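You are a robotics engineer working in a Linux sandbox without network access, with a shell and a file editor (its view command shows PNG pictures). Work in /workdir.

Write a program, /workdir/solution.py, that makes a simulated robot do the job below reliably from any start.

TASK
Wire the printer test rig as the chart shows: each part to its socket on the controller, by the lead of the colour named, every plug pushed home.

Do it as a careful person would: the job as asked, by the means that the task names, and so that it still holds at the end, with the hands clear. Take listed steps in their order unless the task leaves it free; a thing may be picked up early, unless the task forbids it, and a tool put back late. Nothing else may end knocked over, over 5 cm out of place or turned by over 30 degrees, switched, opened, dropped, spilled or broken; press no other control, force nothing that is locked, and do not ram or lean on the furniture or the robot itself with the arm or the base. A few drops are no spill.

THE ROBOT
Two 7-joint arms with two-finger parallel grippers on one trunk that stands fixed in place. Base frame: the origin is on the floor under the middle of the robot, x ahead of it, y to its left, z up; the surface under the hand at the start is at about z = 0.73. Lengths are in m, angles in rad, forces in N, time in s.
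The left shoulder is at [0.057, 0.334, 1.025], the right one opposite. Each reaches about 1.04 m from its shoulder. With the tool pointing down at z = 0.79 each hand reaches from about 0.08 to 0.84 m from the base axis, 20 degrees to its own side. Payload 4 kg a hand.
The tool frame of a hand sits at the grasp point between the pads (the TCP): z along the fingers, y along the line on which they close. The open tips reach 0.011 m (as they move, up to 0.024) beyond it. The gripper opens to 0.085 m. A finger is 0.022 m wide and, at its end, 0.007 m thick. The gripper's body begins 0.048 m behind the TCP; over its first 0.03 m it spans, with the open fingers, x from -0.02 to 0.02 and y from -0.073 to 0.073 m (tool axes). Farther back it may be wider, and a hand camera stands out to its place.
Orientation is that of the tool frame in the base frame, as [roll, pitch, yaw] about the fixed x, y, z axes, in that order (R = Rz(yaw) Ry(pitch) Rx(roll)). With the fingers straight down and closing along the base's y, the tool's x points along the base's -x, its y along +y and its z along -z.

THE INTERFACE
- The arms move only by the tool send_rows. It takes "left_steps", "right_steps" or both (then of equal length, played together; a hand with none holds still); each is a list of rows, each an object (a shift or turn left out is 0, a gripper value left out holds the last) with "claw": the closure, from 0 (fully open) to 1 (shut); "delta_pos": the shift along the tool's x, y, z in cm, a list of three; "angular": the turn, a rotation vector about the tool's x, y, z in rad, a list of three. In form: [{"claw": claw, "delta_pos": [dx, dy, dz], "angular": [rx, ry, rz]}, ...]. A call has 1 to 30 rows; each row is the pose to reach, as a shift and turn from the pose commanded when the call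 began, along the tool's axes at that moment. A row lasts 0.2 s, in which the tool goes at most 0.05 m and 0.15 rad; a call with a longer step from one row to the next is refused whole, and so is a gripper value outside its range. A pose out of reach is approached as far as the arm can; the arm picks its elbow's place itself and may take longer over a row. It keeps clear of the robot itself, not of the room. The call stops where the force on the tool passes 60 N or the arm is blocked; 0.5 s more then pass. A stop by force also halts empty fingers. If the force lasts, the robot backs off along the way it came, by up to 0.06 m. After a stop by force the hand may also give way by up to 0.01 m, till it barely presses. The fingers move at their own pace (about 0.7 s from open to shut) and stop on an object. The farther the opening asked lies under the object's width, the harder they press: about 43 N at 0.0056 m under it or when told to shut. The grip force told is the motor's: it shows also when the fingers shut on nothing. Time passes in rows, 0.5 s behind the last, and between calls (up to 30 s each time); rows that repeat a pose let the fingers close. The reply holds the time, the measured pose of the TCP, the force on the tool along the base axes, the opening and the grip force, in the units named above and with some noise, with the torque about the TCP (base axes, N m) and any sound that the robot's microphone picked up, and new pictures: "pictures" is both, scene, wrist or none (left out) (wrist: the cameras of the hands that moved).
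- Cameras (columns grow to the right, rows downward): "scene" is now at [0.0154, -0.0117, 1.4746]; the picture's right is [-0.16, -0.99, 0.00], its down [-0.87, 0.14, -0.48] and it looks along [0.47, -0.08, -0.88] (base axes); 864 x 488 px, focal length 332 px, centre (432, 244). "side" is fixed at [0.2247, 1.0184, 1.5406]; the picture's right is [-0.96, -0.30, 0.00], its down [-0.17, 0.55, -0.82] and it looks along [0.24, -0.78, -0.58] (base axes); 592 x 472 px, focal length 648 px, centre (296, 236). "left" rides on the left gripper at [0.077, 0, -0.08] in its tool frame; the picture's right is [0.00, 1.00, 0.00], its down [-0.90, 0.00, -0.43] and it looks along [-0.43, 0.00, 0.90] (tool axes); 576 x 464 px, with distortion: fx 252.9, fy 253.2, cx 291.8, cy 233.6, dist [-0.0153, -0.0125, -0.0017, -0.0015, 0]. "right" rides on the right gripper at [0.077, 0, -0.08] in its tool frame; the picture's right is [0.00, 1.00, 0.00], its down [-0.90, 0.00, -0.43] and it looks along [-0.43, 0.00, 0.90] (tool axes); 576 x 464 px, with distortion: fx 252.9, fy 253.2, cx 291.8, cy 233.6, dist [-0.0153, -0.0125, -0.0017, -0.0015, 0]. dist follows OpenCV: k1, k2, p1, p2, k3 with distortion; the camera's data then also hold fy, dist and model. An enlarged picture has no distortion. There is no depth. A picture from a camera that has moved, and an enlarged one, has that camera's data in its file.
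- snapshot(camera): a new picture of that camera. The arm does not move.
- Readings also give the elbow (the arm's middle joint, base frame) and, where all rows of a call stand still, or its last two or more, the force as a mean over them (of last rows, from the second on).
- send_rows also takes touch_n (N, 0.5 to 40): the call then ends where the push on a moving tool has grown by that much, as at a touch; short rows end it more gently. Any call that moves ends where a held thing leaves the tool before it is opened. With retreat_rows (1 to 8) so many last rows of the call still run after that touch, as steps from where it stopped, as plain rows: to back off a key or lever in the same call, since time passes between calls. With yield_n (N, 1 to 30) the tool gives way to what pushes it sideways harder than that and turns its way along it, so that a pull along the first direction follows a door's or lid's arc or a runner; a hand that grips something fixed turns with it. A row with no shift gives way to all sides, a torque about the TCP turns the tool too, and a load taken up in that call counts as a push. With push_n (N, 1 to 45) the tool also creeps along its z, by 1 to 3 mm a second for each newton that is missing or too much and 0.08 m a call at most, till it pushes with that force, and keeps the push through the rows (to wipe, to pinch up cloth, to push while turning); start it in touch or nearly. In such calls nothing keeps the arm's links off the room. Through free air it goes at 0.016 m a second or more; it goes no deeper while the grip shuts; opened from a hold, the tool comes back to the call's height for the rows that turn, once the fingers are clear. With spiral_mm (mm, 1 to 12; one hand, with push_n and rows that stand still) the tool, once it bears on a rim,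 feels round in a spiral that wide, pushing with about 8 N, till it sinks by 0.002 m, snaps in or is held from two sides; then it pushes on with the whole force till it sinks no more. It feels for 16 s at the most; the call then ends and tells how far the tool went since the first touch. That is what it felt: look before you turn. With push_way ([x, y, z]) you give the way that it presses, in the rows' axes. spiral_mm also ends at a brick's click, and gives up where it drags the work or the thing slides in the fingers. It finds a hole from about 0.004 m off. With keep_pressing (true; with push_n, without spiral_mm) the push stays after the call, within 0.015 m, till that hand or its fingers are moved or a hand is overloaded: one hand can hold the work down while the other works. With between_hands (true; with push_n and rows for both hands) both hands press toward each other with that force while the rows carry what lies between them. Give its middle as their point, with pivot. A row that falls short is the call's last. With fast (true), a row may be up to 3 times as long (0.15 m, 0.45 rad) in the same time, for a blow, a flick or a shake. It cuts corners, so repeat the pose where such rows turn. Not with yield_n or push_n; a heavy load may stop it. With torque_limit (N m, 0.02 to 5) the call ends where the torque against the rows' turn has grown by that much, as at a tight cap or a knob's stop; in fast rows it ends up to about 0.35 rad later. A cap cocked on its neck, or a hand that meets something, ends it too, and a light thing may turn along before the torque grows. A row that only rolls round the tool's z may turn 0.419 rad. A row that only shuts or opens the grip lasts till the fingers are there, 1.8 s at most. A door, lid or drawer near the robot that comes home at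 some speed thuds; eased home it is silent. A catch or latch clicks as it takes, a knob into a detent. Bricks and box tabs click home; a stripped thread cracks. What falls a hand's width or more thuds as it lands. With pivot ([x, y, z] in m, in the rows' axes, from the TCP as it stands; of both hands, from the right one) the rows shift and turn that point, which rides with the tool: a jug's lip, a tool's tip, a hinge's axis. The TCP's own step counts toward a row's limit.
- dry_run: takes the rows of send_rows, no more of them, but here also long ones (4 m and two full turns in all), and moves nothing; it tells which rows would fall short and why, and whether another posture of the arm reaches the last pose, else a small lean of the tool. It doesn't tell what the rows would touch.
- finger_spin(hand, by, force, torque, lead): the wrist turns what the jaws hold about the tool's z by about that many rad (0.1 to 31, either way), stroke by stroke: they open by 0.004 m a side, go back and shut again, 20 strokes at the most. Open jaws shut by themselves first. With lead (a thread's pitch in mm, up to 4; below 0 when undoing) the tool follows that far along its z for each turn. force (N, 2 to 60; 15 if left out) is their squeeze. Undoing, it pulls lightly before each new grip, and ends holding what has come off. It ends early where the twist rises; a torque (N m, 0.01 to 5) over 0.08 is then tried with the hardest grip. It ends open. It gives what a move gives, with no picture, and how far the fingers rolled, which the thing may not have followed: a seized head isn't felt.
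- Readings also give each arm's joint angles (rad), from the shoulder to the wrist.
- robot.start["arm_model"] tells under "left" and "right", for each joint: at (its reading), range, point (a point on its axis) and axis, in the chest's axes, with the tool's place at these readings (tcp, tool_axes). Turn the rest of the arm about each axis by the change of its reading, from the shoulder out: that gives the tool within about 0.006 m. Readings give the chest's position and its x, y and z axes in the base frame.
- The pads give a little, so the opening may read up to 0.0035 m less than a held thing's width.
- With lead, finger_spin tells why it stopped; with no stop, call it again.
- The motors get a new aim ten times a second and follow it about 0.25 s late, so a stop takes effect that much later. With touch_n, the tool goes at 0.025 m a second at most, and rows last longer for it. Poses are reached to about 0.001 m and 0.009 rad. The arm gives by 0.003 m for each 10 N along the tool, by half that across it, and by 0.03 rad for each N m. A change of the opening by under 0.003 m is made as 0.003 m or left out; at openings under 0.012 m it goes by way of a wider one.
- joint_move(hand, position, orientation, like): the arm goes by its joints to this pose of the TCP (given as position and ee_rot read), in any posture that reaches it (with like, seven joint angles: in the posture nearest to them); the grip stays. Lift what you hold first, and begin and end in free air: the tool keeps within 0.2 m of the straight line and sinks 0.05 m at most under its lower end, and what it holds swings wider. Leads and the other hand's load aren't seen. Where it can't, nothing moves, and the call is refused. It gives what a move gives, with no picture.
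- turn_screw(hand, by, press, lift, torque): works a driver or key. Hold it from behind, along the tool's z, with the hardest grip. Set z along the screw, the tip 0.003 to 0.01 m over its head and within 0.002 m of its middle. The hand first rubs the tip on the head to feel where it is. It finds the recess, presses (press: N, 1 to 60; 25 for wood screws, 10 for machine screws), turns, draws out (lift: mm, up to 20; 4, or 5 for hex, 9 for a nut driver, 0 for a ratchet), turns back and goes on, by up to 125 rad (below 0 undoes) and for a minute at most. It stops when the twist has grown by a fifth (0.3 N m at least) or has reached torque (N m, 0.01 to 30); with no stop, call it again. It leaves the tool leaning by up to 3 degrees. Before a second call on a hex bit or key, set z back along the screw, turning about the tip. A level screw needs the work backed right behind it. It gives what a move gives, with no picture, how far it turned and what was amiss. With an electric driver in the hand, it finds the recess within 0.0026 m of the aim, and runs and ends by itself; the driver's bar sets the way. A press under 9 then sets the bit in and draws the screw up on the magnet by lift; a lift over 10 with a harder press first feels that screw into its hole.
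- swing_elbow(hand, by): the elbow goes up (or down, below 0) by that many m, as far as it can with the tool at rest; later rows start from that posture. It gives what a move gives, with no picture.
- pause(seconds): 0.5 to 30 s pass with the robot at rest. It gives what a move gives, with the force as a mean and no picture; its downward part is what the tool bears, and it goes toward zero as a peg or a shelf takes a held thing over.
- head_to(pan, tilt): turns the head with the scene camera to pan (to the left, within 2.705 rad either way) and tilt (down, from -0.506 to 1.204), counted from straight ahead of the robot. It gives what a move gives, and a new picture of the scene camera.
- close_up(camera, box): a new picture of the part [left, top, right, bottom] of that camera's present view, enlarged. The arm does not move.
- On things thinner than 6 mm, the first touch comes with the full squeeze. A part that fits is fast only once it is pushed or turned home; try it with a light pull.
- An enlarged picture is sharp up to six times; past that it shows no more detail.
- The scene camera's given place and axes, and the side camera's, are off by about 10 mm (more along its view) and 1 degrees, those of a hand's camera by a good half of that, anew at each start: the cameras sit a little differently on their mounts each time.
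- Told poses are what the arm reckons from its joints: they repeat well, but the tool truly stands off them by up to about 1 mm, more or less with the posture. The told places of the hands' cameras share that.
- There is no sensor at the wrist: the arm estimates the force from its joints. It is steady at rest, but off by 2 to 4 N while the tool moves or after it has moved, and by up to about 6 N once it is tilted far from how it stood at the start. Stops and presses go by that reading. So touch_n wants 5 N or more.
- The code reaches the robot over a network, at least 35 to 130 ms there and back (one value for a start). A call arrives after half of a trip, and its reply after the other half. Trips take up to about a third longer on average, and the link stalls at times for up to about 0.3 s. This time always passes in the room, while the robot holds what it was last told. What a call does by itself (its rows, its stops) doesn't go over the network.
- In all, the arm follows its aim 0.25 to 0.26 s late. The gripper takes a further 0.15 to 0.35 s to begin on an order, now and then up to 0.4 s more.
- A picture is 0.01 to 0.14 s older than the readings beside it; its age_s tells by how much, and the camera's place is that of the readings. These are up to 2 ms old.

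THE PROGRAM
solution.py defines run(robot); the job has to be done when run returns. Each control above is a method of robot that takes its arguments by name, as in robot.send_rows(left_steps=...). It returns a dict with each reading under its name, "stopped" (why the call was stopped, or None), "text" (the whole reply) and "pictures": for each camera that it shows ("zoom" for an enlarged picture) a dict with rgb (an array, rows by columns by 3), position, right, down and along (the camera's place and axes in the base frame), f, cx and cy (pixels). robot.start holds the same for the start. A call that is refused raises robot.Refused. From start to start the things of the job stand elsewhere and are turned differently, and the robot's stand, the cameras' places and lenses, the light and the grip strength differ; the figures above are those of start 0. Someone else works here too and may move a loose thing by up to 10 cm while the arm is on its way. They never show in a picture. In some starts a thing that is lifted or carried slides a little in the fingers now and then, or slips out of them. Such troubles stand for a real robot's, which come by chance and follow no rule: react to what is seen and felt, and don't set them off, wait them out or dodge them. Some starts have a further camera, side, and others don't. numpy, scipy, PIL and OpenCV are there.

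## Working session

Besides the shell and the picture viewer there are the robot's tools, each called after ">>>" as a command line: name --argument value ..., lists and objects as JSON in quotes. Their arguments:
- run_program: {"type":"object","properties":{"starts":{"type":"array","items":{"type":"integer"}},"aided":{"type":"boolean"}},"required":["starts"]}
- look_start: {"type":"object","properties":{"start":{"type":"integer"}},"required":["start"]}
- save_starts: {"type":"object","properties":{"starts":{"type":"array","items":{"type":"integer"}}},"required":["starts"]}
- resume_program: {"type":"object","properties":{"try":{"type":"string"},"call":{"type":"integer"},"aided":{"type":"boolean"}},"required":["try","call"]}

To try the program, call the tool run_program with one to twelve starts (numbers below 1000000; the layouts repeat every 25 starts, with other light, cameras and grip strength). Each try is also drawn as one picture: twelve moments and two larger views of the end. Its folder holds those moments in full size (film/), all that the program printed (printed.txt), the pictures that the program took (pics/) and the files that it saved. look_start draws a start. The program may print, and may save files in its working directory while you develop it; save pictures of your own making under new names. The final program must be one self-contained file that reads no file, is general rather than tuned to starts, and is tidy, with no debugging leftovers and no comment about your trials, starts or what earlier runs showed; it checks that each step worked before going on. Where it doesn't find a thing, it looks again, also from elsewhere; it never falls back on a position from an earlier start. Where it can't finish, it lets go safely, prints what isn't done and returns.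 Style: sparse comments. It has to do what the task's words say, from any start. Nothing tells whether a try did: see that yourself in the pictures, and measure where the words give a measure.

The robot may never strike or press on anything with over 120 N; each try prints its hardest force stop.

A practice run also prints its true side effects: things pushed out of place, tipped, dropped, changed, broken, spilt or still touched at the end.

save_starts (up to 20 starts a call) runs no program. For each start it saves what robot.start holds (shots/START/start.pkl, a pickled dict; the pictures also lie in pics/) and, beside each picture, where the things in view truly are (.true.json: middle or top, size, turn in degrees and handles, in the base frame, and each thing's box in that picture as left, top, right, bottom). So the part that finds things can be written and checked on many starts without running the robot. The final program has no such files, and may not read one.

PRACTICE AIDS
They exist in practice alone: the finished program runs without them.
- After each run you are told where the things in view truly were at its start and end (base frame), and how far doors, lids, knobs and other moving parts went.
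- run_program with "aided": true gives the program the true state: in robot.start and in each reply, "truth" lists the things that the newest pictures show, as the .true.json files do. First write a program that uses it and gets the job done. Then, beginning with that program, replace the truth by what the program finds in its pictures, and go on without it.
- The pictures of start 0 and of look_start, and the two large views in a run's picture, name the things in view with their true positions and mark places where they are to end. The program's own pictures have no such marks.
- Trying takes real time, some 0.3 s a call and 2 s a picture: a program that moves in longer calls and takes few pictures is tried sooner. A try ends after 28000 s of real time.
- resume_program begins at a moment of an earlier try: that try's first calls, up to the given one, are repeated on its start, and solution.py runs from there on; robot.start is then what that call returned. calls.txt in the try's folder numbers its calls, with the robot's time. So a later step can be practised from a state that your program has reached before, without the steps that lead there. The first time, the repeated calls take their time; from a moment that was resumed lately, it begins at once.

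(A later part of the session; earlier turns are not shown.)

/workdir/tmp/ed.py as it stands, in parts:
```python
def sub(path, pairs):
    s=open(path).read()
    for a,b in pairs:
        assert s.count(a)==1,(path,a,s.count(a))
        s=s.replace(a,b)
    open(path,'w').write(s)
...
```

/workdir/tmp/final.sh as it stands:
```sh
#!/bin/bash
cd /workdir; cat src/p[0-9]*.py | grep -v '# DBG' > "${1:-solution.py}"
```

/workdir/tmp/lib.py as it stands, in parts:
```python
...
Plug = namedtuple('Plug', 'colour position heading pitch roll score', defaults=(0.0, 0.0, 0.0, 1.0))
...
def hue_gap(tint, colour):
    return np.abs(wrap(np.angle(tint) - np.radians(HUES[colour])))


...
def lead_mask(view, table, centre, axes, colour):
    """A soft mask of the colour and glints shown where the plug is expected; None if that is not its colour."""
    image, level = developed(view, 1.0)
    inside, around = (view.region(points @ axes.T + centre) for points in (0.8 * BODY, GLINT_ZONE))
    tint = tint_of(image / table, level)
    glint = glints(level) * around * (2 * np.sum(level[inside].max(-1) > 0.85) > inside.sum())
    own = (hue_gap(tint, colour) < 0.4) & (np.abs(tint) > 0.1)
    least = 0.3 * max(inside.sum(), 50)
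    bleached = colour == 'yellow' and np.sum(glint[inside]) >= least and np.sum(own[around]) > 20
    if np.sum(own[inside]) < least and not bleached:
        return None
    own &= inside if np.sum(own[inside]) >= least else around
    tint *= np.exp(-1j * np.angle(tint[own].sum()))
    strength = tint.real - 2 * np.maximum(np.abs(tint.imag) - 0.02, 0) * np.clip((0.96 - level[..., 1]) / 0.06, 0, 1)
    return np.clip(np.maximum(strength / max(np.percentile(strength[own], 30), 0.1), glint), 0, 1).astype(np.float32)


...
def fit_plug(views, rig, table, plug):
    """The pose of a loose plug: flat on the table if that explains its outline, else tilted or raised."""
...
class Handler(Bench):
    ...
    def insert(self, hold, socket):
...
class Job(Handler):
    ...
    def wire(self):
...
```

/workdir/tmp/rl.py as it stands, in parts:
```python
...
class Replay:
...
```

View /workdir/tmp/a.png

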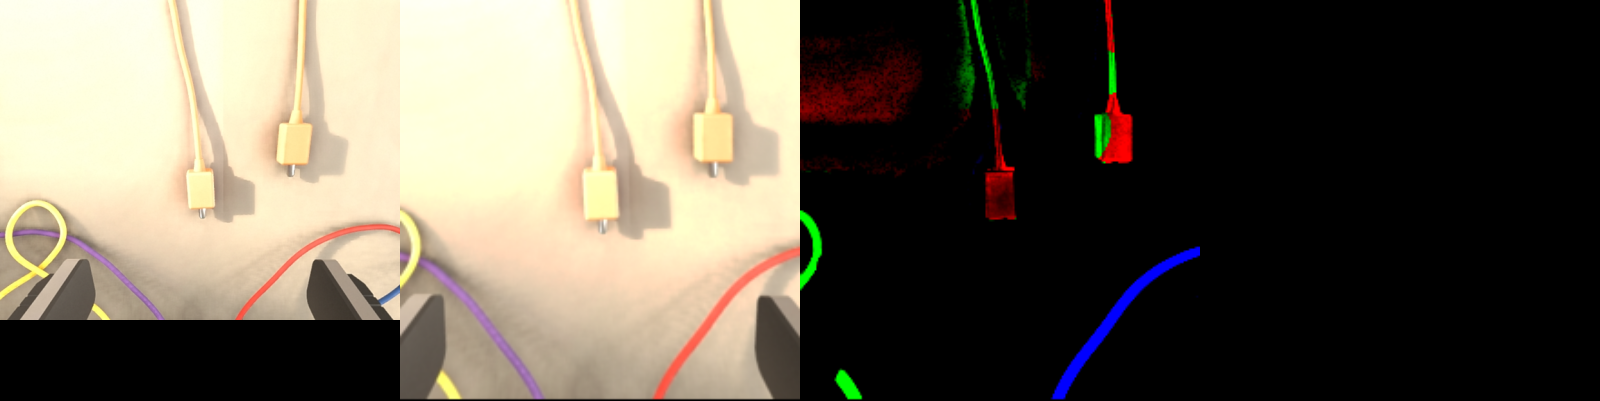

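```bash
cd /workdir/tmp; cat ed.py; cat eq.py; cp lib.py lib_prev.py; cat > x.py <<'E'
from ed import *
sub('p4_plugs.py', """    own = (hue_gap(tint, colour) < 0.4) & (np.abs(tint) > 0.1)
""", """    yellowed = (colour == 'orange') & (level[..., 0] > 0.95) & (hue_gap(tint, 'yellow') < 0.4)
    own = ((hue_gap(tint, colour) < 0.4) | yellowed) & (np.abs(tint) > 0.1)
""")
E
python3 x.py; bash build.sh; python3 q1.py
```

```text
def sub(path, pairs):
    s=open(path).read()
    for a,b in pairs:
        assert s.count(a)==1,(path,a,s.count(a))
        s=s.replace(a,b)
    open(path,'w').write(s)
def between(path,a,b,new):
    s=open(path).read(); i=s.index(a); k=s.index(b,i) if b else len(s)
    open(path,'w').write(s[:i]+new+s[k:])
import sys,pickle,time; sys.path.insert(0,'/workdir/tmp')
from rl import *
class Stop(BaseException): pass
def flat(x):
    if isinstance(x,dict): return [v for k in sorted(x) for v in flat(x[k])]
    if isinstance(x,(list,tuple,np.ndarray)): return [v for y in x for v in flat(y)]
    return [float(x)] if not isinstance(x,str) else []
class R:
    class Refused(Exception): pass
    def __init__(s,L): s.L=L; s.start=L[0][2]; s.n=0; s.worst=0
    def __getattr__(s,name):
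        def call(**kw):
            s.n+=1
            if s.n>=len(s.L) or s.L[s.n][0]!=name: raise Stop(f'diverged at {s.n}/{len(s.L)} {name}')
            a,b=flat(kw),flat(s.L[s.n][1])
            if len(a)!=len(b) or (a and np.abs(np.subtract(a,b)).max()>1e-3): raise Stop(f'other request at {s.n}/{len(s.L)} {name}')
            e=s.L[s.n][2]
            if isinstance(e,str): raise s.Refused(e)
            return e
        return call
src,extra,run=sys.argv[1:4]
g={'print':lambda *a,**k:None}; exec(open(src).read()+(open(extra).read() if extra!='-' else ''),g)
r=R(load(run)); t=time.time()
try: g['run'](r); print(src,run,'end',r.n,len(r.L))
except Stop as e: print(src,run,e,round(time.time()-t))
table [264.4536  213.75891 167.8745 ] usual [301.23285 228.29425 188.966  ] {'red': [], 'orange': [], 'yellow': [], 'green': [], 'blue': [], 'purple': []}
[288 284] [255 244 175] [312.38354 256.37085 174.22469] [0.99856275 0.95533466 0.68323404] [255 240 203] [0.9997868 0.9411761 0.7934607]
(0.059850786+0.10366157j) 59.999275 0.11969894
Plug(colour='orange', position=array([-0.156,  0.001,  0.007]), heading=0.0, pitch=0.0, roll=0.0, score=0.0)Traceback (most recent call last):
  File "/workdir/tmp/x.py", line 2, in <module>
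    sub('p4_plugs.py', """    own = (hue_gap(tint, colour) < 0.4) & (np.abs(tint) > 0.1)
    ~~~^^^^^^^^^^^^^^^^^^^^^^^^^^^^^^^^^^^^^^^^^^^^^^^^^^^^^^^^^^^^^^^^^^^^^^^^^^^^^^^^^
    """, """    yellowed = (colour == 'orange') & (level[..., 0] > 0.95) & (hue_gap(tint, 'yellow') < 0.4)
    ^^^^^^^^^^^^^^^^^^^^^^^^^^^^^^^^^^^^^^^^^^^^^^^^^^^^^^^^^^^^^^^^^^^^^^^^^^^^^^^^^^^^^^^^^^^^^^^^^^^^^^
        own = ((hue_gap(tint, colour) < 0.4) | yellowed) & (np.abs(tint) > 0.1)
        ^^^^^^^^^^^^^^^^^^^^^^^^^^^^^^^^^^^^^^^^^^^^^^^^^^^^^^^^^^^^^^^^^^^^^^^
    """)
    ^^^^
TypeError: sub() takes 2 positional arguments but 3 were given
```

```bash
cd /workdir/tmp; cat > x.py <<'E'
from ed import *
sub('/workdir/src/p4_plugs.py', [("""    own = (hue_gap(tint, colour) < 0.4) & (np.abs(tint) > 0.1)
""", """    yellowed = (colour == 'orange') & (level[..., 0] > 0.95) & (hue_gap(tint, 'yellow') < 0.4)
    own = ((hue_gap(tint, colour) < 0.4) | yellowed) & (np.abs(tint) > 0.1)
""")])
E
python3 x.py; bash build.sh; python3 q1.py; cat > q2.py <<'E'
# replay a run with the previous library, and compare every lead_mask-based fit with the current library's
import sys,time; sys.path.insert(0,'/workdir/tmp')
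from rl import *
import lib, lib_prev as old
old.print=lib.print=lambda *a,**k:None
_fit,_gap,_mask=old.fit_plug,old.gap_at,old.lead_mask
def mask(view,table,centre,axes,colour):
    a=_mask(view,table,centre,axes,colour)
    if colour=='orange':
        b=lib.lead_mask(view,table,centre,axes,colour)
        d=None if a is None or b is None else float(np.abs(a-b).max())
        if d is None or d>0.02: print(' mask',r.n,a is not None,b is not None,d and round(d,2))
    return a
def fit(views,rig,table,plug):
    a=_fit(views,rig,table,plug)
    if plug.colour=='orange':
        b=lib.fit_plug(views,rig,table,lib.Plug(*plug))
        if abs(a.score-b.score)>0.005 or np.abs(a.position-b.position).max()>1e-4: print(' fit',r.n,round(a.score,2),round(b.score,2),((b.position-a.position)*1000).round(1))
    return a
old.fit_plug,old.lead_mask=fit,mask
for run in sys.argv[1:]:
    r=Replay(run); print(run); t=time.time()
    try: old.Job(r).wire()
    except Done as e: print('done',e)
    print(r.n,len(r.L),round(time.time()-t))
E
timeout 550 python3 q2.py 24_378
```

```text
table [264.4536  213.75891 167.8745 ] usual [301.23285 228.29425 188.966  ] {'red': [], 'orange': [], 'yellow': [], 'green': [], 'blue': [], 'purple': []}
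[288 284] [255 244 175] [312.38354 256.37085 174.22469] [0.99856275 0.95533466 0.68323404] [255 240 203] [0.9997868 0.9411761 0.7934607]
(0.059850786+0.10366157j) 59.999275 0.11969894
Plug(colour='orange', position=array([-0.15993001,  0.00062432,  0.01011926]), heading=np.float64(0.030170858977198973), pitch=np.float64(0.2727058429446385), roll=np.float64(-0.06366264984116388), score=0.802822507985746)
24_378
 mask 446 True True 0.12
 fit 446 0.79 0.82 [ 0.1 -0.   0. ]
 mask 446 True True 0.12
 fit 446 0.79 0.82 [ 0.1 -0.   0. ]
 mask 491 False False None
 mask 498 False True None
 fit 498 0.0 0.8 [-4.  -0.2  3.2]
 mask 509 False False None
 mask 533 False False None
 mask 557 False False None
 mask 596 True True 0.13
 mask 661 True True 0.04
 fit 661 0.69 0.71 [0.  0.1 0. ]
 mask 663 True True 0.12
830 831 65
```

View /workdir/tmp/a.png

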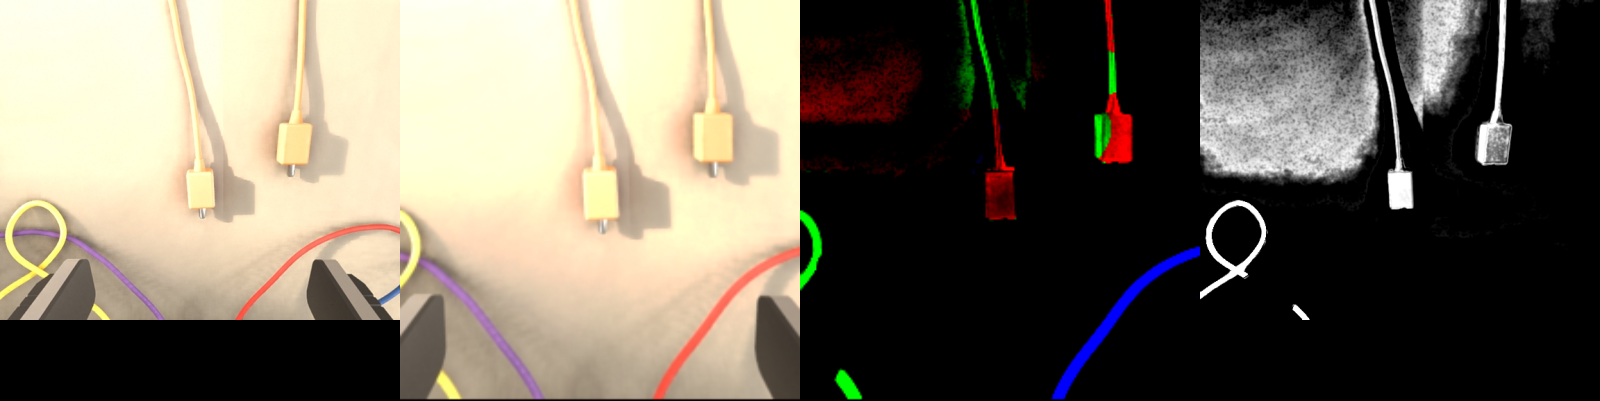

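```bash
cd /workdir; bash tmp/final.sh; python3 -m py_compile solution.py; wc solution.py; grep -nE "DBG|_tb|robot\.n\b|open\(|pickle|print\(" solution.py; awk 'length>120' solution.py | wc -l; sed -n 1,465p solution.py
```

```text
 1693 10242 88032 solution.py
1660:            print(f'The hands could not be cleared: {trouble}')
1675:                print(f'Setback: {trouble}')
1687:            print(f'Not done: the {colour} lead is not {"home " * (socket in self.seated)}in the {socket.name} socket.')
1689:            print('All six leads are wired and every plug is home.')
0
"""Wires the printer test rig: each lead is walked to its part and its controller socket, one plug at a time."""
import itertools
from collections import namedtuple

import cv2
import numpy as np
from scipy import ndimage
from scipy.optimize import least_squares
from scipy.spatial.transform import Rotation

TABLE = 0.73
UP = np.array([0.0, 0.0, 1.0])


class Trouble(Exception):
    """A step did not work."""


class Hemmed(Trouble):
    """Something is in the way of a plug."""


class Missing(Trouble):
    """A plug is not where it was seen."""


def wrap(angle):
    return (angle + np.pi) % (2 * np.pi) - np.pi


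def direction(heading):
    return np.array([np.cos(heading), np.sin(heading), 0.0])


def turned(heading):
    return Rotation.from_rotvec(heading * UP).as_matrix()


def hand_axes(heading, lean=0.0, roll=0.0):
    """Tool axes with the camera looking along `heading` and the fingers tipped that way by `lean`."""
    return Rotation.from_euler('ZXY', [heading, roll, np.pi - lean]).as_matrix()


# ---------------------------------------------------------------- cameras

class View:
    """A pinhole picture. `mount` corrects the told camera pose: a turn and a shift in the camera's axes."""

    def __init__(self, picture, mount=None):
        self.rgb = picture.get('rgb')
        self.f = picture['f']
        self.centre = np.array([picture['cx'], picture['cy']]) - 0.5
        u, _, vt = np.linalg.svd(np.column_stack([picture['right'], picture['down'], picture['along']]))
        self.told = u @ vt, np.array(picture['position'], float)
        self.remount(np.zeros(6) if mount is None else mount)

    def remount(self, mount):
        axes, position = self.told
        self.axes = axes @ Rotation.from_rotvec(mount[:3]).as_matrix()
        self.position = position + axes @ mount[3:]
        return self

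    def project(self, points):
        q = (np.asarray(points) - self.position) @ self.axes
        return self.centre + self.f * q[..., :2] / np.maximum(q[..., 2:], 1e-3)

    def cast(self, pixels, z):
        """Where the rays of these pixels meet the level plane at height z."""
        xy = (np.asarray(pixels, float) - self.centre) / self.f
        rays = np.concatenate([xy, np.ones_like(xy[..., :1])], -1) @ self.axes.T
        return self.position + rays * (z - self.position[2]) / np.minimum(rays[..., 2:], -1e-3)

    def covers(self, points, margin=0):
        uv = self.project(points)
        return np.all((uv >= margin) & (uv <= np.array(self.rgb.shape[1::-1]) - 1 - margin), -1)

    def region(self, points):
        hull = cv2.convexHull(np.clip(self.project(points), -1e4, 1e4).astype(np.int32))
        return cv2.fillConvexPoly(np.zeros(self.rgb.shape[:2], np.uint8), hull, 1) > 0

    def sample(self, points, image=None):
        uv = self.project(points).astype(np.float32)
        return cv2.remap(self.rgb if image is None else image, uv[..., 0], uv[..., 1], cv2.INTER_LINEAR)


def enlarged(robot, camera, whole, points, most=6.0):
    """The closest picture of `camera` that holds all the points; `whole` is its present full view."""
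    size = np.array(whole.rgb.shape[1::-1], float)
    uv = whole.project(points).reshape(-1, 2)
    low, high = uv.min(0), uv.max(0)
    half = size / 2 * np.clip(((high - low) / size).max(), 1 / most, 1)
    middle = np.clip((low + high) / 2, half, size - half)
    box = np.round([*(middle - half), *(middle + half)]).astype(int).tolist()
    return robot.close_up(camera=camera, box=box)['pictures']['zoom']


def fit_mount(view, points, pixels):
    """Remounts a view so that it shows the points at these pixels, and returns that mount."""
    prior = np.repeat([0.025, 0.012], 3)
    misfit = lambda mount: np.r_[(view.remount(mount).project(points) - pixels).ravel() / 0.7, mount / prior]
    mount = least_squares(misfit, np.zeros(6), loss='soft_l1', x_scale=0.01).x
    view.remount(mount)
    return mount


# ---------------------------------------------------------------- arms

Pose = namedtuple('Pose', 'position heading lean roll', defaults=(0.0, 0.0))

PARK_JOINTS = [-1.0, 0.35, -0.64, 1.5, 0.21, 1.37, 1.92]
WRIST_LENGTH = 0.3095
WRIST_REACH = 0.715
FINGER_REACH = 0.0244


def raised(pose, by):
    return pose._replace(position=pose.position + by * UP)


def withdrawn(pose, by):
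    return pose._replace(position=pose.position - by * hand_axes(*pose[1:])[:, 2])


def claw_for(opening):
    return float(np.interp(opening, [0.0, 0.0173, 0.034, 0.0592, 0.0852], [1.0, 0.8, 0.6, 0.3, 0.0]))


class Arm:
    def __init__(self, robot, side):
        self.robot, self.side = robot, side
        self.sign = 1 if side == 'left' else -1
        self.shoulder = np.array(robot.start['chest position']) + [0.057, self.sign * 0.334, 0.0]
        self.home = Pose(np.array([0.42, self.sign * 0.55, 1.07]), self.sign * np.pi / 2)
        self.mount = np.zeros(6)
        self.heading = 0.0
        self.read(robot.start)
        self.camera = View(robot.start['pictures'][side])
        self.camera_in_tool = self.axes.T @ self.camera.axes, self.axes.T @ (self.camera.position - self.position)

    def read(self, reply):
        get = lambda name: reply[f'{self.side}_{name}']
        self.position = np.array(get('position'), float)
        self.axes = Rotation.from_euler('xyz', get('ee_rot')).as_matrix()
        self.force = np.array(reply.get(f'{self.side}_mean force', get('ft_force')), float)
        self.opening = get('opening')
        self.joints = np.array(get('joint angles'))
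        y, z = self.axes[:, 1], self.axes[:, 2]
        self.heading += wrap(np.arctan2(-y[0], y[1]) - self.heading)
        self.pose = Pose(self.position, self.heading, np.arcsin(z @ direction(self.heading)), np.arcsin(y[2]))
        return reply

    def wrist(self, pose):
        return pose.position - WRIST_LENGTH * hand_axes(*pose[1:])[:, 2] - self.shoulder

    def middle_heading(self, pose):
        """The heading that is about midway in the travel of the last joint, with the elbow out."""
        x, y, _ = self.wrist(pose).T
        return np.arctan2(y, x) + self.sign * (2.5 + 2.2 * np.maximum(np.hypot(x, y) - 0.56, 0))

    def unwound(self, pose):
        middle = self.middle_heading(pose)
        return pose._replace(heading=middle + wrap(pose.heading - middle))

    def between(self, poses, step, turn):
        last, out = self.pose, []
        for pose in poses:
            a, b = np.r_[last.position, last[1:]], np.r_[pose.position, pose[1:]]
            count = max(1, np.linalg.norm(b[:3] - a[:3]) / step, np.linalg.norm(b[3:] - a[3:]) / turn)
            out += [Pose(c[:3], *c[3:]) for c in np.linspace(a, b, int(np.ceil(count)) + 1)[1:]]
            last = pose
        return out

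    def rows(self, poses):
        return [{'delta_pos': (100 * self.axes.T @ (p.position - self.position)).tolist(),
                 'angular': Rotation.from_matrix(self.axes.T @ hand_axes(*p[1:])).as_rotvec().tolist()} for p in poses]

    def send(self, rows, **options):
        try:
            return self.read(self.robot.send_rows(**{f'{self.side}_steps': rows}, **options))
        except self.robot.Refused as refusal:
            raise Trouble(f'a move of the {self.side} arm was refused: {refusal}') from None

    def reaches(self, poses, slack=0.0):
        if any(np.linalg.norm(self.wrist(p)) > WRIST_REACH + slack for p in poses):
            return False
        try:
            reply = self.robot.dry_run(**{f'{self.side}_steps': self.rows(self.between(poses, 0.25, 0.7))})
        except self.robot.Refused:
            return False
        return 'short' not in reply['text']

    def move(self, *poses, step=0.04, opening=None, **options):
        """Goes through the poses. Returns why it stopped on the way, or None."""
        path = self.between(poses, step, 0.12)
        while path:
            part, path = path[:22], path[22:]
            rows = self.rows(part if path else part + part[-1:])
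            if opening is not None:
                rows[0]['claw'] = claw_for(opening)
            self.heading = part[len(part) // 2].heading
            reply = self.send(rows, **options)
            if reply['stopped']:
                return reply['stopped']
            if np.linalg.norm(self.position - part[-1].position) > 0.02 or abs(self.heading - part[-1].heading) > 0.15:
                return 'out of reach'
        return None

    def go(self, *poses, **options):
        reason = self.move(*poses, **options)
        if reason:
            raise Trouble(f'the {self.side} arm stopped: {reason}')

    def nudge(self, shift, turn, pivot):
        """Shifts and turns the commanded pose a little, keeping whatever load is on the tool, and rests there."""
        row = {'delta_pos': (100 * self.axes.T @ shift).tolist(), 'angular': (self.axes.T @ turn).tolist()}
        return self.send([row] * 3, pivot=pivot.tolist())

    def grip(self, opening):
        return self.send([{'claw': claw_for(opening)}] * 3)

    def look(self, points, most=4.0):
        axes, position = self.camera_in_tool
        self.camera.told = self.axes @ axes, self.position + self.axes @ position
        return View(enlarged(self.robot, self.side, self.camera.remount(self.mount), points, most), self.mount)

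    def take_home_posture(self):
        self.go(self.pose._replace(position=np.r_[self.position[:2], max(self.position[2], self.home.position[2])]))
        turn = Rotation.from_matrix(hand_axes(self.home.heading)).as_euler('xyz')
        self.heading = self.home.heading
        self.read(self.robot.joint_move(hand=self.side, position=self.home.position.tolist(),
                                        orientation=turn.tolist(), like=PARK_JOINTS))


# ---------------------------------------------------------------- outlines

def box_corners(xs, ys, zs):
    return np.array(list(itertools.product(xs, ys, zs)), float)


def outline(view, parts, count=90):
    """Samples along the silhouette of convex parts: point indices, blend between them, and outward normals."""
    flat = [view.project(p) for p in parts]
    hulls = [cv2.convexHull(f.astype(np.float32), returnPoints=False)[:, 0] for f in flat]
    total = sum(cv2.arcLength(f[h].astype(np.float32), True) for f, h in zip(flat, hulls))
    out, offset = [], 0
    for n, (f, hull) in enumerate(zip(flat, hulls)):
        edges = np.roll(f[hull], -1, 0) - f[hull]
        lengths = np.linalg.norm(edges, axis=1)
        ends = np.cumsum(lengths)
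        at = np.arange(0, ends[-1], total / count)
        k = np.searchsorted(ends, at, side='right')
        blend = 1 - (ends[k] - at) / lengths[k]
        points = f[hull][k] + blend[:, None] * edges[k]
        normals = edges[k][:, ::-1] * [1, -1] / lengths[k, None]
        normals *= np.sign(np.sum(normals * (points - f.mean(0)), 1))[:, None]
        free = np.ones(len(at), bool)
        for m, (g, other) in enumerate(zip(flat, hulls)):
            if m != n:
                shape = g[other].astype(np.float32)
                free &= [cv2.pointPolygonTest(shape, tuple(p), True) < -total / count / 2 for p in points.tolist()]
        out.append((offset + hull[k][free], offset + np.roll(hull, -1)[k][free], blend[free, None], normals[free]))
        offset += len(f)
    return [np.concatenate(column) for column in zip(*out)]


def fit_outline(sights, place, start, spread, searches, skip=None):
    """Fits place(x), a list of convex point clouds, to the edges of soft masks in (view, mask) pairs.

    Edges that face the picture direction `skip` are left out. Returns x and the share of the outline found.
    """
    start, spread = np.asarray(start, float), np.asarray(spread, float)
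    moved, share = np.zeros(len(start)), 0.0
    for search in searches:
        x = start + spread * moved
        parts = place(x)
        clouds = [np.vstack(parts)] + [np.vstack(place(x + d)) for d in np.diag(spread * 1e-3)]
        rows, gaps, weights = [], [], []
        for view, mask in sights:
            samples = outline(view, parts)
            a, b, blend, normals = samples if skip is None else [c[samples[3] @ skip < 0.7] for c in samples]
            uv = [view.project(c[a] * (1 - blend) + c[b] * blend) for c in clouds]
            scale = view.f / ((clouds[0].mean(0) - view.position) @ view.axes[:, 2])
            offsets = np.linspace(-1, 1, 41) * max(search * scale, 4)
            line = (uv[0][:, None] + offsets[:, None] * normals[:, None]).astype(np.float32)
            profile = cv2.remap(mask, line, None, cv2.INTER_LINEAR, borderMode=cv2.BORDER_REPLICATE) - 0.5
            falls = (profile[:, :-1] > 0) & (profile[:, 1:] <= 0)
            drop = np.maximum(profile[:, :-1] - profile[:, 1:], 1e-6)
            cross = offsets[:-1] + (offsets[1] - offsets[0]) * profile[:, :-1] / drop
            nearest = np.argmin(np.where(falls, np.abs(cross), np.inf), 1)
            gap = cross[np.arange(len(a)), nearest] / scale
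            found = falls.any(1)
            rows.append(np.column_stack([np.sum((w - uv[0]) * normals, 1) for w in uv[1:]]) * 1e3 / scale)
            gaps.append(np.where(found, gap, 0))
            weights.append(found / (1 + (gap / (0.4 * search)) ** 2))
        rows, gaps, weights = np.vstack(rows), np.concatenate(gaps), np.concatenate(weights)
        share = float(np.mean(weights))
        scaled = rows.T * weights / search ** 2
        moved += np.linalg.solve(scaled @ rows + np.eye(len(x)), scaled @ gaps - moved)
    return start + spread * moved, share


# ---------------------------------------------------------------- the rig
# Rig frame: x into the sockets from the plane of their faces, y to the left of that, z up from the table.

Socket = namedtuple('Socket', 'name y z round')

WIRING = {
    'blue': (Socket('fan', 0.315, 0.028, True), Socket('controller FAN', 0.1, 0.032, True)),
    'red': (Socket('X motor', 0.245, 0.032, False), Socket('controller X', 0.02, 0.032, False)),
    'green': (Socket('Y motor', 0.175, 0.032, False), Socket('controller Y', 0.06, 0.032, False)),
    'yellow': (Socket('controller Z', -0.06, 0.032, False), Socket('Z motor', -0.175, 0.032, False)),
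    'purple': (Socket('controller FEED', -0.02, 0.032, False), Socket('feed motor', -0.245, 0.032, False)),
    'orange': (Socket('controller HEAT', -0.1, 0.032, True), Socket('heater', -0.315, 0.028, True)),
}
SOCKETS = [s for pair in WIRING.values() for s in pair]
HOLES = np.array([[0, s.y, s.z] for s in SOCKETS])
CONTROLLER = box_corners((0, 0.077), (-0.126, 0.126), (0.012, 0.062))
HEATER_SOCK = np.array([0.027, -0.315, 0.077])


class Rig:
    def __init__(self, x, y, heading, z=TABLE):
        self.origin, self.heading, self.axes = np.array([x, y, z]), heading, turned(heading)

    def world(self, points):
        return np.asarray(points) @ self.axes.T + self.origin

    def local(self, points):
        return (np.asarray(points) - self.origin) @ self.axes


def seen_at(view, rig, point, z):
    """The point at height z that the view shows at the same pixel as this one."""
    return rig.local(view.cast(view.project(rig.world(point)), TABLE + z))


def grid(xs, ys, zs):
    return np.stack(np.meshgrid(xs, ys, zs, indexing='ij'), -1).squeeze()


def balanced(view):
    """The picture with the colour cast of its commonest near-grey, the table, taken out."""
    image = cv2.GaussianBlur(view.rgb.astype(np.float32), (0, 0), 0.8)
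    pixels = image[::6, ::6].reshape(-1, 3) + 1
    pixels = pixels[pixels[:, 1] > 0.4 * np.percentile(pixels[:, 1], 90)]
    tints, cast = np.log(pixels / pixels[:, 1:2]), np.zeros(3)
    for width in (0.25, 0.15, 0.1, 0.07):
        cast = np.average(tints, 0, np.exp(-np.sum((tints - cast) ** 2, 1) / (2 * width ** 2)) + 1e-12)
    return image / np.exp(cast).astype(np.float32)


def teal_mask(view):
    r, g, b = balanced(view).transpose(2, 0, 1)
    return np.clip((np.minimum(g, b) - r - 1.5 * np.maximum(b - 1.25 * g, 0)) / (g + 25) / 0.34, 0, 1)


def fit_controller(view, rig, spread, searches):
    place = lambda x: [Rig(*x).world(CONTROLLER)]
    start = [*rig.origin[:2], rig.heading, TABLE]
    x, share = fit_outline([(view, teal_mask(view))], place, start, spread, searches, skip=(0, 1))
    return Rig(*x), share


def spot_rig(view):
    """The rig as the scene camera shows it: the teal controller, with the heater's red sock at its right."""
    cell = 0.002
    plane = grid(np.arange(0.2, 1.05, cell), np.arange(-0.7, 0.7, cell), [TABLE + 0.062])
    teal = (view.sample(plane, teal_mask(view)) > 0.5).astype(np.uint8)
    teal = cv2.morphologyEx(teal, cv2.MORPH_CLOSE, np.ones((5, 5)))
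    teal = cv2.morphologyEx(teal, cv2.MORPH_OPEN, np.ones((15, 15)))
    r, g, b = balanced(view).transpose(2, 0, 1)
    red = (r > 1.4 * np.maximum(g, b) + 10).astype(np.float32)
    best, best_score = None, 0.6
    for contour in cv2.findContours(teal, cv2.RETR_EXTERNAL, cv2.CHAIN_APPROX_SIMPLE)[0]:
        corners = cv2.boxPoints(cv2.minAreaRect(contour))[:, ::-1] * cell + plane[0, 0, :2]
        short, long = sorted((corners[1] - corners[0], corners[2] - corners[1]), key=np.linalg.norm)
        if not 0.21 < np.linalg.norm(long) < 0.32:
            continue
        away = short / np.linalg.norm(short) * np.sign(short @ (corners.mean(0) - view.position[:2]))
        top = corners.mean(0) + away * (np.linalg.norm(short) - 0.077) / 2
        for inward in (away, -away):
            rig = Rig(*(top - inward * 0.0385), np.arctan2(inward[1], inward[0]))
            rig, share = fit_controller(view, rig, [0.1, 0.1, 0.2, 0.1], [0.03, 0.03, 0.02, 0.02, 0.01, 0.006, 0.004])
            around = np.arange(-0.02, 0.02, cell)
            sock = view.sample(rig.world(HEATER_SOCK + grid(around, around, [0])), red).mean()
            if share + min(3 * sock, 0.6) > best_score:
                best, best_score = rig, share + min(3 * sock, 0.6)
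    return best


def socket_scores(view, rig, socket, reach, cell=0.00025):
    """How much the face looks like this socket, at offsets (y, z) up to `reach` from where it should be."""
    ticks = [np.arange(-round(half / cell), round(half / cell) + 1) * cell for half in (0.0095, 0.0075)]
    y, z = np.meshgrid(*ticks, indexing='ij')
    if socket.round:
        from_hole = np.hypot(y, z) - 0.003
    else:
        from_hole = np.maximum(np.abs(y) - 0.00625, np.abs(z) - 0.0045)
    around = 0.45 if abs(socket.y) < 0.126 else 0.1 if socket.round else 1.1
    template = np.interp(from_hole, np.array([-0.3, 0.3, 0.6, 1.2]) * 1e-3, [0, 1, 1, around]).astype(np.float32)
    extra = round(reach / cell)
    ys, zs = (np.arange(-(n // 2) - extra, n // 2 + extra + 1) * cell for n in template.shape)
    points = rig.world(grid([0], socket.y + ys, socket.z + zs))
    patch = view.sample(points)[..., 1].astype(np.float32)
    scores = cv2.matchTemplate(patch, template, cv2.TM_CCOEFF_NORMED)
    outside = cv2.matchTemplate((~view.covers(points)).astype(np.float32), np.ones_like(template), cv2.TM_CCORR)
    return np.where(outside < 0.5, np.nan_to_num(scores), 0).astype(np.float32)


def find_socket(view, rig, socket, reach):
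    """The point of the face plane, in the rig frame, at which the socket is seen; None if it is not."""
    scores = socket_scores(view, rig, socket, reach)
    peak = np.array(np.unravel_index(scores.argmax(), scores.shape))
    if scores.max() < 0.6 or peak.min() == 0 or peak.max() == len(scores) - 1:
        return None
    top = np.maximum(scores - scores.max() + 0.05, 0)
    offset = (np.array(ndimage.center_of_mass(top)) / (len(scores) - 1) * 2 - 1) * reach
    return np.array([0, socket.y + offset[0], socket.z + offset[1]])


def snap_to_sockets(view, rig):
    """The rig as a hand camera shows it: moved onto the controller, then so that its row of sockets matches best."""
    rig, _ = fit_controller(view, rig, [0.2, 0.2, 0.3, 0], np.geomspace(0.08, 0.004, 10))
    reach, cell = 0.06, 0.0005
    steps = np.arange(-0.036, 0.0361, 0.0015)
    shifts, eye, total = grid(steps, steps, steps).reshape(-1, 3), rig.local(view.position), 0
    for socket, hole in zip(SOCKETS, HOLES):
        scores = cv2.dilate(np.maximum(socket_scores(view, rig, socket, reach, cell), 0) ** 2, np.ones((11, 11)))
        rays = shifts + hole - eye
        at = ((eye - rays * eye[0] / rays[:, :1] - hole)[:, 1:] + reach) / cell
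        total = total + ndimage.map_coordinates(cv2.GaussianBlur(scores, (0, 0), 3), at.T, order=1)
    x, y, z = rig.world(shifts[np.argmax(total - 200 * shifts[:, 2] ** 2)])
    return Rig(x, y, rig.heading, z)


def adjust(rig, arms, views, reach):
    """Fits the rig's place and the mounts of the hand cameras to the sockets seen in (arm, view) pairs.

    Returns the rig, and for each arm the number of sightings that agree with it.
    """
    seen = []
    for arm, view in views:
        found = [(hole, find_socket(view, rig, s, reach)) for s, hole in zip(SOCKETS, HOLES)]
        seen.append([(hole, view.project(rig.world(p))) for hole, p in found if p is not None])

    def misfit(x):
        mounts = dict(zip(arms, x[3:].reshape(-1, 6)))
        out = [x[3:] / np.tile([0.01] * 3 + [0.005] * 3, len(arms)) * 0.5, (x[:3] - start[:3]) / [0.05, 0.05, 0.1]]
        for (arm, view), pairs in zip(views, seen):
            view.remount(mounts[arm])
            for point, pixel in pairs:
                point = Rig(*x[:3]).world(point)
                out.append((view.project(point) - pixel) / view.f * np.linalg.norm(point - view.position) / 0.0005)
        return np.concatenate(out)

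    start = np.concatenate([rig.origin[:2], [rig.heading], *(arm.mount for arm in arms)])
    x = least_squares(misfit, start, loss='soft_l1', x_scale=0.01).x
    gaps = np.linalg.norm(misfit(x)[len(x):].reshape(-1, 2), axis=1) * 0.0005
    owners = [arm for (arm, _), pairs in zip(views, seen) for _ in pairs]
    for arm, mount in zip(arms, x[3:].reshape(-1, 6)):
        arm.mount = mount
    return Rig(*x[:3]), [sum(gap < 0.0015 for gap, owner in zip(gaps, owners) if owner is arm) for arm in arms]


# ---------------------------------------------------------------- the leads
```

>>> run_program --starts '[12,13,14,15,16,17]'

```text
start 12: the program ran to its end; ended at 1038 s after 661 calls; force stops 0; side effects: none; picture: runs/025_start12/film.png
truly, at the start (base frame, m): blue test lead middle [0.825, 0.11, 0.733]; blue lead plug middle [0.744, 0.044, 0.737], turned 108.0 degrees; blue lead plug middle [0.72, 0.116, 0.737], turned 108.0 degrees; red test lead middle [0.809, -0.021, 0.733]; red lead plug middle [0.716, -0.074, 0.737], turned 99.0 degrees; red lead plug middle [0.704, 0.001, 0.737], turned 99.0 degrees; green test lead middle [0.861, -0.35, 0.733]; green lead plug middle [0.755, -0.338, 0.737], turned 63.0 degrees; green lead plug middle [0.789, -0.27, 0.737], turned 63.0 degrees; yellow test lead middle [0.848, 0.322, 0.733]; yellow lead plug middle [0.743, 0.298, 0.737], turned 82.0 degrees; yellow lead plug middle [0.754, 0.373, 0.737], turned 82.0 degrees; purple test lead middle [0.777, 0.25, 0.733]; purple lead plug middle [0.681, 0.219, 0.737], turned 94.0 degrees; purple lead plug middle [0.676, 0.295, 0.737], turned 94.0 degrees; orange test lead middle [0.795, -0.214, 0.733]
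truly, at the end (base frame, m): blue test lead middle [0.698, -0.177, 0.754]; blue lead plug middle [0.622, -0.07, 0.762], turned 89.0 degrees; blue lead plug middle [0.623, -0.285, 0.757], turned 90.0 degrees; red test lead middle [0.701, -0.103, 0.745]; red lead plug middle [0.621, -0.215, 0.762], turned 90.0 degrees; red lead plug middle [0.621, 0.01, 0.762], turned 90.0 degrees; green test lead middle [0.706, -0.084, 0.75]; green lead plug middle [0.621, -0.03, 0.762], turned 90.0 degrees; green lead plug middle [0.621, -0.145, 0.762], turned 91.0 degrees; yellow test lead middle [0.704, 0.148, 0.748]; yellow lead plug middle [0.621, 0.205, 0.762], turned 89.0 degrees; yellow lead plug middle [0.621, 0.09, 0.762], turned 90.0 degrees; purple test lead middle [0.7, 0.157, 0.744]; purple lead plug middle [0.621, 0.05, 0.762], turned 90.0 degrees; purple lead plug middle [0.621, 0.275, 0.762], turned 89.0 degrees; orange test lead middle [0.699, 0.239, 0.754]
All six leads are wired and every plug is home.

start 13: the program ran to its end; ended at 1409 s after 884 calls; force stops 0; side effects: none; picture: runs/025_start13/film.png
truly, at the start (base frame, m): blue test lead middle [0.515, -0.071, 0.735]; blue lead plug middle [0.597, -0.004, 0.737], turned -73.0 degrees; blue lead plug middle [0.618, -0.076, 0.737], turned -73.0 degrees; red test lead middle [0.474, 0.102, 0.733]; red lead plug middle [0.574, 0.141, 0.737], turned -90.0 degrees; red lead plug middle [0.574, 0.065, 0.737], turned -90.0 degrees; green test lead middle [0.501, 0.353, 0.733]; green lead plug middle [0.576, 0.429, 0.737], turned -65.0 degrees; green lead plug middle [0.608, 0.359, 0.737], turned -65.0 degrees; yellow test lead middle [0.502, -0.351, 0.733]; yellow lead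 plug middle [0.592, -0.294, 0.737], turned -79.0 degrees; yellow lead plug middle [0.607, -0.368, 0.737], turned -79.0 degrees; purple test lead middle [0.507, -0.159, 0.734]; purple lead plug middle [0.611, -0.144, 0.737], turned -103.0 degrees; purple lead plug middle [0.598, -0.217, 0.737], turned -100.0 degrees; orange test lead middle [0.467, 0.243, 0.733]
truly, at the end (base frame, m): blue test lead middle [0.605, 0.214, 0.759]; blue lead plug middle [0.676, 0.12, 0.761], turned -90.0 degrees; blue lead plug middle [0.678, 0.335, 0.758], turned -90.0 degrees; red test lead middle [0.598, 0.156, 0.744]; red lead plug middle [0.68, 0.264, 0.762], turned -90.0 degrees; red lead plug middle [0.679, 0.04, 0.761], turned -92.0 degrees; green test lead middle [0.597, 0.134, 0.746]; green lead plug middle [0.679, 0.08, 0.762], turned -91.0 degrees; green lead plug middle [0.679, 0.194, 0.762], turned -90.0 degrees; yellow test lead middle [0.597, -0.097, 0.748]; yellow lead plug middle [0.679, -0.155, 0.762], turned -90.0 degrees; yellow lead plug middle [0.679, -0.04, 0.762], turned -90.0 degrees; purple test lead middle [0.601, 0.077, 0.75]; purple lead plug middle [0.646, 0.028, 0.738], turned 47.0 degrees; purple lead plug middle [0.679, 0.0, 0.762], turned 89.0 degrees; orange test lead middle [0.412, 0.236, 0.733]
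Setback: the purple plug points another way
Setback: the fingers met something beside the purple plug
Setback: the fingers met something beside the purple plug
Setback: there is no room beside the purple plug
Setback: the fingers met something beside the purple plug
Setback: the fingers met something beside the purple plug
Setback: the purple plug points another way
Setback: the purple plug points another way
Setback: the fingers met something beside the purple plug
Setback: the fingers met something beside the purple plug
Setback: the fingers met something beside the purple plug
Setback: the fingers met something beside the purple plug
Setback: the fingers met something beside the purple plug
Setback: the fingers met something beside the purple plug
Setback: the fingers met something beside the purple plug
Setback: the fingers met something beside the purple plug
Setback: the purple plug is not where it was seen
Setback: the fingers met something beside the purple plug
Setback: the fingers met something beside the purple plug
Setback: the fingers met something beside the purple plug
Setback: the fingers met something beside the purple plug
Setback: the fingers met something beside the purple plug
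Setback: the fingers met something beside the purple plug
Setback: the purple plug is not where it was seen
Not done: the purple lead is not in the feed motor socket.
Not done: the orange lead is not in the controller HEAT socket.
Not done: the orange lead is not in the heater socket.

start 14: the program ran to its end; ended at 995 s after 649 calls; force stops 0; side effects: none; picture: runs/025_start14/film.png
truly, at the start (base frame, m): blue test lead middle [0.51, -0.166, 0.733]; blue lead plug middle [0.599, -0.11, 0.737], turned -79.0 degrees; blue lead plug middle [0.613, -0.185, 0.737], turned -79.0 degrees; red test lead middle [0.498, -0.02, 0.733]; red lead plug middle [0.59, 0.036, 0.737], turned -79.0 degrees; red lead plug middle [0.604, -0.039, 0.737], turned -79.0 degrees; green test lead middle [0.433, 0.131, 0.733]; green lead plug middle [0.508, 0.208, 0.737], turned -66.0 degrees; green lead plug middle [0.54, 0.138, 0.737], turned -64.0 degrees; yellow test lead middle [0.453, -0.415, 0.733]; yellow lead plug middle [0.558, -0.398, 0.737], turned -102.0 degrees; yellow lead plug middle [0.542, -0.472, 0.737], turned -102.0 degrees; purple test lead middle [0.474, -0.314, 0.733]; purple lead plug middle [0.548, -0.237, 0.737], turned -64.0 degrees; purple lead plug middle [0.581, -0.305, 0.737], turned -64.0 degrees; orange test lead middle [0.529, 0.154, 0.733]
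truly, at the end (base frame, m): blue test lead middle [0.603, 0.127, 0.755]; blue lead plug middle [0.678, 0.02, 0.762], turned -90.0 degrees; blue lead plug middle [0.678, 0.235, 0.758], turned -90.0 degrees; red test lead middle [0.599, 0.052, 0.745]; red lead plug middle [0.679, 0.164, 0.762], turned -90.0 degrees; red lead plug middle [0.679, -0.06, 0.762], turned -91.0 degrees; green test lead middle [0.594, 0.033, 0.75]; green lead plug middle [0.679, -0.02, 0.762], turned -90.0 degrees; green lead plug middle [0.679, 0.094, 0.762], turned -90.0 degrees; yellow test lead middle [0.597, -0.199, 0.748]; yellow lead plug middle [0.679, -0.255, 0.762], turned -91.0 degrees; yellow lead plug middle [0.679, -0.14, 0.762], turned -90.0 degrees; purple test lead middle [0.599, -0.213, 0.744]; purple lead plug middle [0.679, -0.101, 0.762], turned -88.0 degrees; purple lead plug middle [0.679, -0.325, 0.762], turned -90.0 degrees; orange test lead middle [0.601, -0.288, 0.755]
All six leads are wired and every plug is home.

start 15: the program ran to its end; ended at 942 s after 597 calls; force stops 0; side effects: none; picture: runs/025_start15/film.png
truly, at the start (base frame, m): blue test lead middle [0.472, -0.026, 0.733]; blue lead plug middle [0.559, 0.033, 0.737], turned -77.0 degrees; blue lead plug middle [0.576, -0.041, 0.737], turned -77.0 degrees; red test lead middle [0.515, 0.147, 0.733]; red lead plug middle [0.613, 0.19, 0.737], turned -87.0 degrees; red lead plug middle [0.618, 0.114, 0.737], turned -87.0 degrees; green test lead middle [0.442, 0.349, 0.733]; green lead plug middle [0.507, 0.434, 0.737], turned -58.0 degrees; green lead plug middle [0.547, 0.369, 0.737], turned -58.0 degrees; yellow test lead middle [0.506, -0.313, 0.733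]; yellow lead plug middle [0.57, -0.227, 0.737], turned -57.0 degrees; yellow lead plug middle [0.611, -0.291, 0.737], turned -57.0 degrees; purple test lead middle [0.475, -0.152, 0.733]; purple lead plug middle [0.561, -0.089, 0.737], turned -75.0 degrees; purple lead plug middle [0.581, -0.162, 0.737], turned -75.0 degrees; orange test lead middle [0.442, 0.238, 0.733]
truly, at the end (base frame, m): blue test lead middle [0.602, 0.278, 0.756]; blue lead plug middle [0.677, 0.17, 0.762], turned -91.0 degrees; blue lead plug middle [0.677, 0.385, 0.758], turned -90.0 degrees; red test lead middle [0.598, 0.202, 0.745]; red lead plug middle [0.679, 0.314, 0.762], turned -90.0 degrees; red lead plug middle [0.679, 0.09, 0.762], turned -91.0 degrees; green test lead middle [0.595, 0.184, 0.748]; green lead plug middle [0.679, 0.13, 0.762], turned -90.0 degrees; green lead plug middle [0.68, 0.244, 0.762], turned -90.0 degrees; yellow test lead middle [0.597, -0.048, 0.747]; yellow lead plug middle [0.679, -0.105, 0.762], turned -91.0 degrees; yellow lead plug middle [0.679, 0.01, 0.762], turned -90.0 degrees; purple test lead middle [0.599, -0.063, 0.744]; purple lead plug middle [0.679, 0.049, 0.762], turned -90.0 degrees; purple lead plug middle [0.679, -0.175, 0.762], turned -91.0 degrees; orange test lead middle [0.601, -0.137, 0.755]
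All six leads are wired and every plug is home.

start 16: the program ran to its end; ended at 956 s after 618 calls; force stops 0; side effects: none; picture: runs/025_start16/film.png
truly, at the start (base frame, m): blue test lead middle [0.508, -0.117, 0.733]; blue lead plug middle [0.605, -0.078, 0.737], turned -89.0 degrees; blue lead plug middle [0.607, -0.154, 0.737], turned -89.0 degrees; red test lead middle [0.507, 0.043, 0.733]; red lead plug middle [0.6, 0.097, 0.737], turned -81.0 degrees; red lead plug middle [0.612, 0.022, 0.737], turned -79.0 degrees; green test lead middle [0.509, 0.341, 0.733]; green lead plug middle [0.615, 0.333, 0.737], turned -115.0 degrees; green lead plug middle [0.583, 0.264, 0.737], turned -115.0 degrees; yellow test lead middle [0.498, -0.376, 0.733]; yellow lead plug middle [0.593, -0.328, 0.737], turned -84.0 degrees; yellow lead plug middle [0.601, -0.404, 0.737], turned -84.0 degrees; purple test lead middle [0.399, -0.147, 0.733]; purple lead plug middle [0.494, -0.098, 0.737], turned -84.0 degrees; purple lead plug middle [0.502, -0.174, 0.737], turned -84.0 degrees; orange test lead middle [0.424, 0.11, 0.733]
truly, at the end (base frame, m): blue test lead middle [0.602, 0.178, 0.756]; blue lead plug middle [0.677, 0.07, 0.762], turned -91.0 degrees; blue lead plug middle [0.677, 0.285, 0.758], turned -90.0 degrees; red test lead middle [0.599, 0.102, 0.744]; red lead plug middle [0.679, 0.215, 0.762], turned -90.0 degrees; red lead plug middle [0.679, -0.01, 0.762], turned -90.0 degrees; green test lead middle [0.595, 0.083, 0.747]; green lead plug middle [0.679, 0.03, 0.762], turned -90.0 degrees; green lead plug middle [0.679, 0.145, 0.762], turned -89.0 degrees; yellow test lead middle [0.597, -0.148, 0.748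]; yellow lead plug middle [0.679, -0.205, 0.762], turned -90.0 degrees; yellow lead plug middle [0.679, -0.09, 0.762], turned -90.0 degrees; purple test lead middle [0.6, -0.163, 0.744]; purple lead plug middle [0.679, -0.05, 0.762], turned -90.0 degrees; purple lead plug middle [0.679, -0.275, 0.762], turned -91.0 degrees; orange test lead middle [0.601, -0.237, 0.754]
All six leads are wired and every plug is home.

start 17: the program ran to its end; ended at 1028 s after 661 calls; force stops 0; side effects: none; picture: runs/025_start17/film.png
truly, at the start (base frame, m): blue test lead middle [0.758, 0.087, 0.733]; blue lead plug middle [0.653, 0.096, 0.737], turned 64.0 degrees; blue lead plug middle [0.686, 0.164, 0.737], turned 64.0 degrees; red test lead middle [0.727, -0.005, 0.733]; red lead plug middle [0.625, -0.038, 0.737], turned 87.0 degrees; red lead plug middle [0.629, 0.038, 0.737], turned 87.0 degrees; green test lead middle [0.736, -0.27, 0.733]; green lead plug middle [0.65, -0.334, 0.737], turned 106.0 degrees; green lead plug middle [0.629, -0.261, 0.737], turned 106.0 degrees; yellow test lead middle [0.824, 0.369, 0.733]; yellow lead plug middle [0.72, 0.347, 0.737], turned 81.0 degrees; yellow lead plug middle [0.732, 0.422, 0.737], turned 81.0 degrees; purple test lead middle [0.761, 0.223, 0.733]; purple lead plug middle [0.654, 0.225, 0.737], turned 68.0 degrees; purple lead plug middle [0.682, 0.295, 0.737], turned 68.0 degrees; orange test lead middle [0.842, -0.006, 0.733]
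truly, at the end (base frame, m): blue test lead middle [0.647, -0.128, 0.755]; blue lead plug middle [0.572, -0.02, 0.762], turned 89.0 degrees; blue lead plug middle [0.572, -0.235, 0.758], turned 90.0 degrees; red test lead middle [0.651, -0.052, 0.745]; red lead plug middle [0.571, -0.165, 0.762], turned 91.0 degrees; red lead plug middle [0.571, 0.06, 0.762], turned 90.0 degrees; green test lead middle [0.656, -0.035, 0.75]; green lead plug middle [0.571, 0.02, 0.762], turned 90.0 degrees; green lead plug middle [0.571, -0.095, 0.762], turned 90.0 degrees; yellow test lead middle [0.653, 0.198, 0.748]; yellow lead plug middle [0.571, 0.255, 0.762], turned 89.0 degrees; yellow lead plug middle [0.571, 0.14, 0.762], turned 90.0 degrees; purple test lead middle [0.651, 0.213, 0.745]; purple lead plug middle [0.571, 0.1, 0.762], turned 90.0 degrees; purple lead plug middle [0.571, 0.325, 0.762], turned 89.0 degrees; orange test lead middle [0.649, 0.287, 0.756]
All six leads are wired and every plug is home.
```

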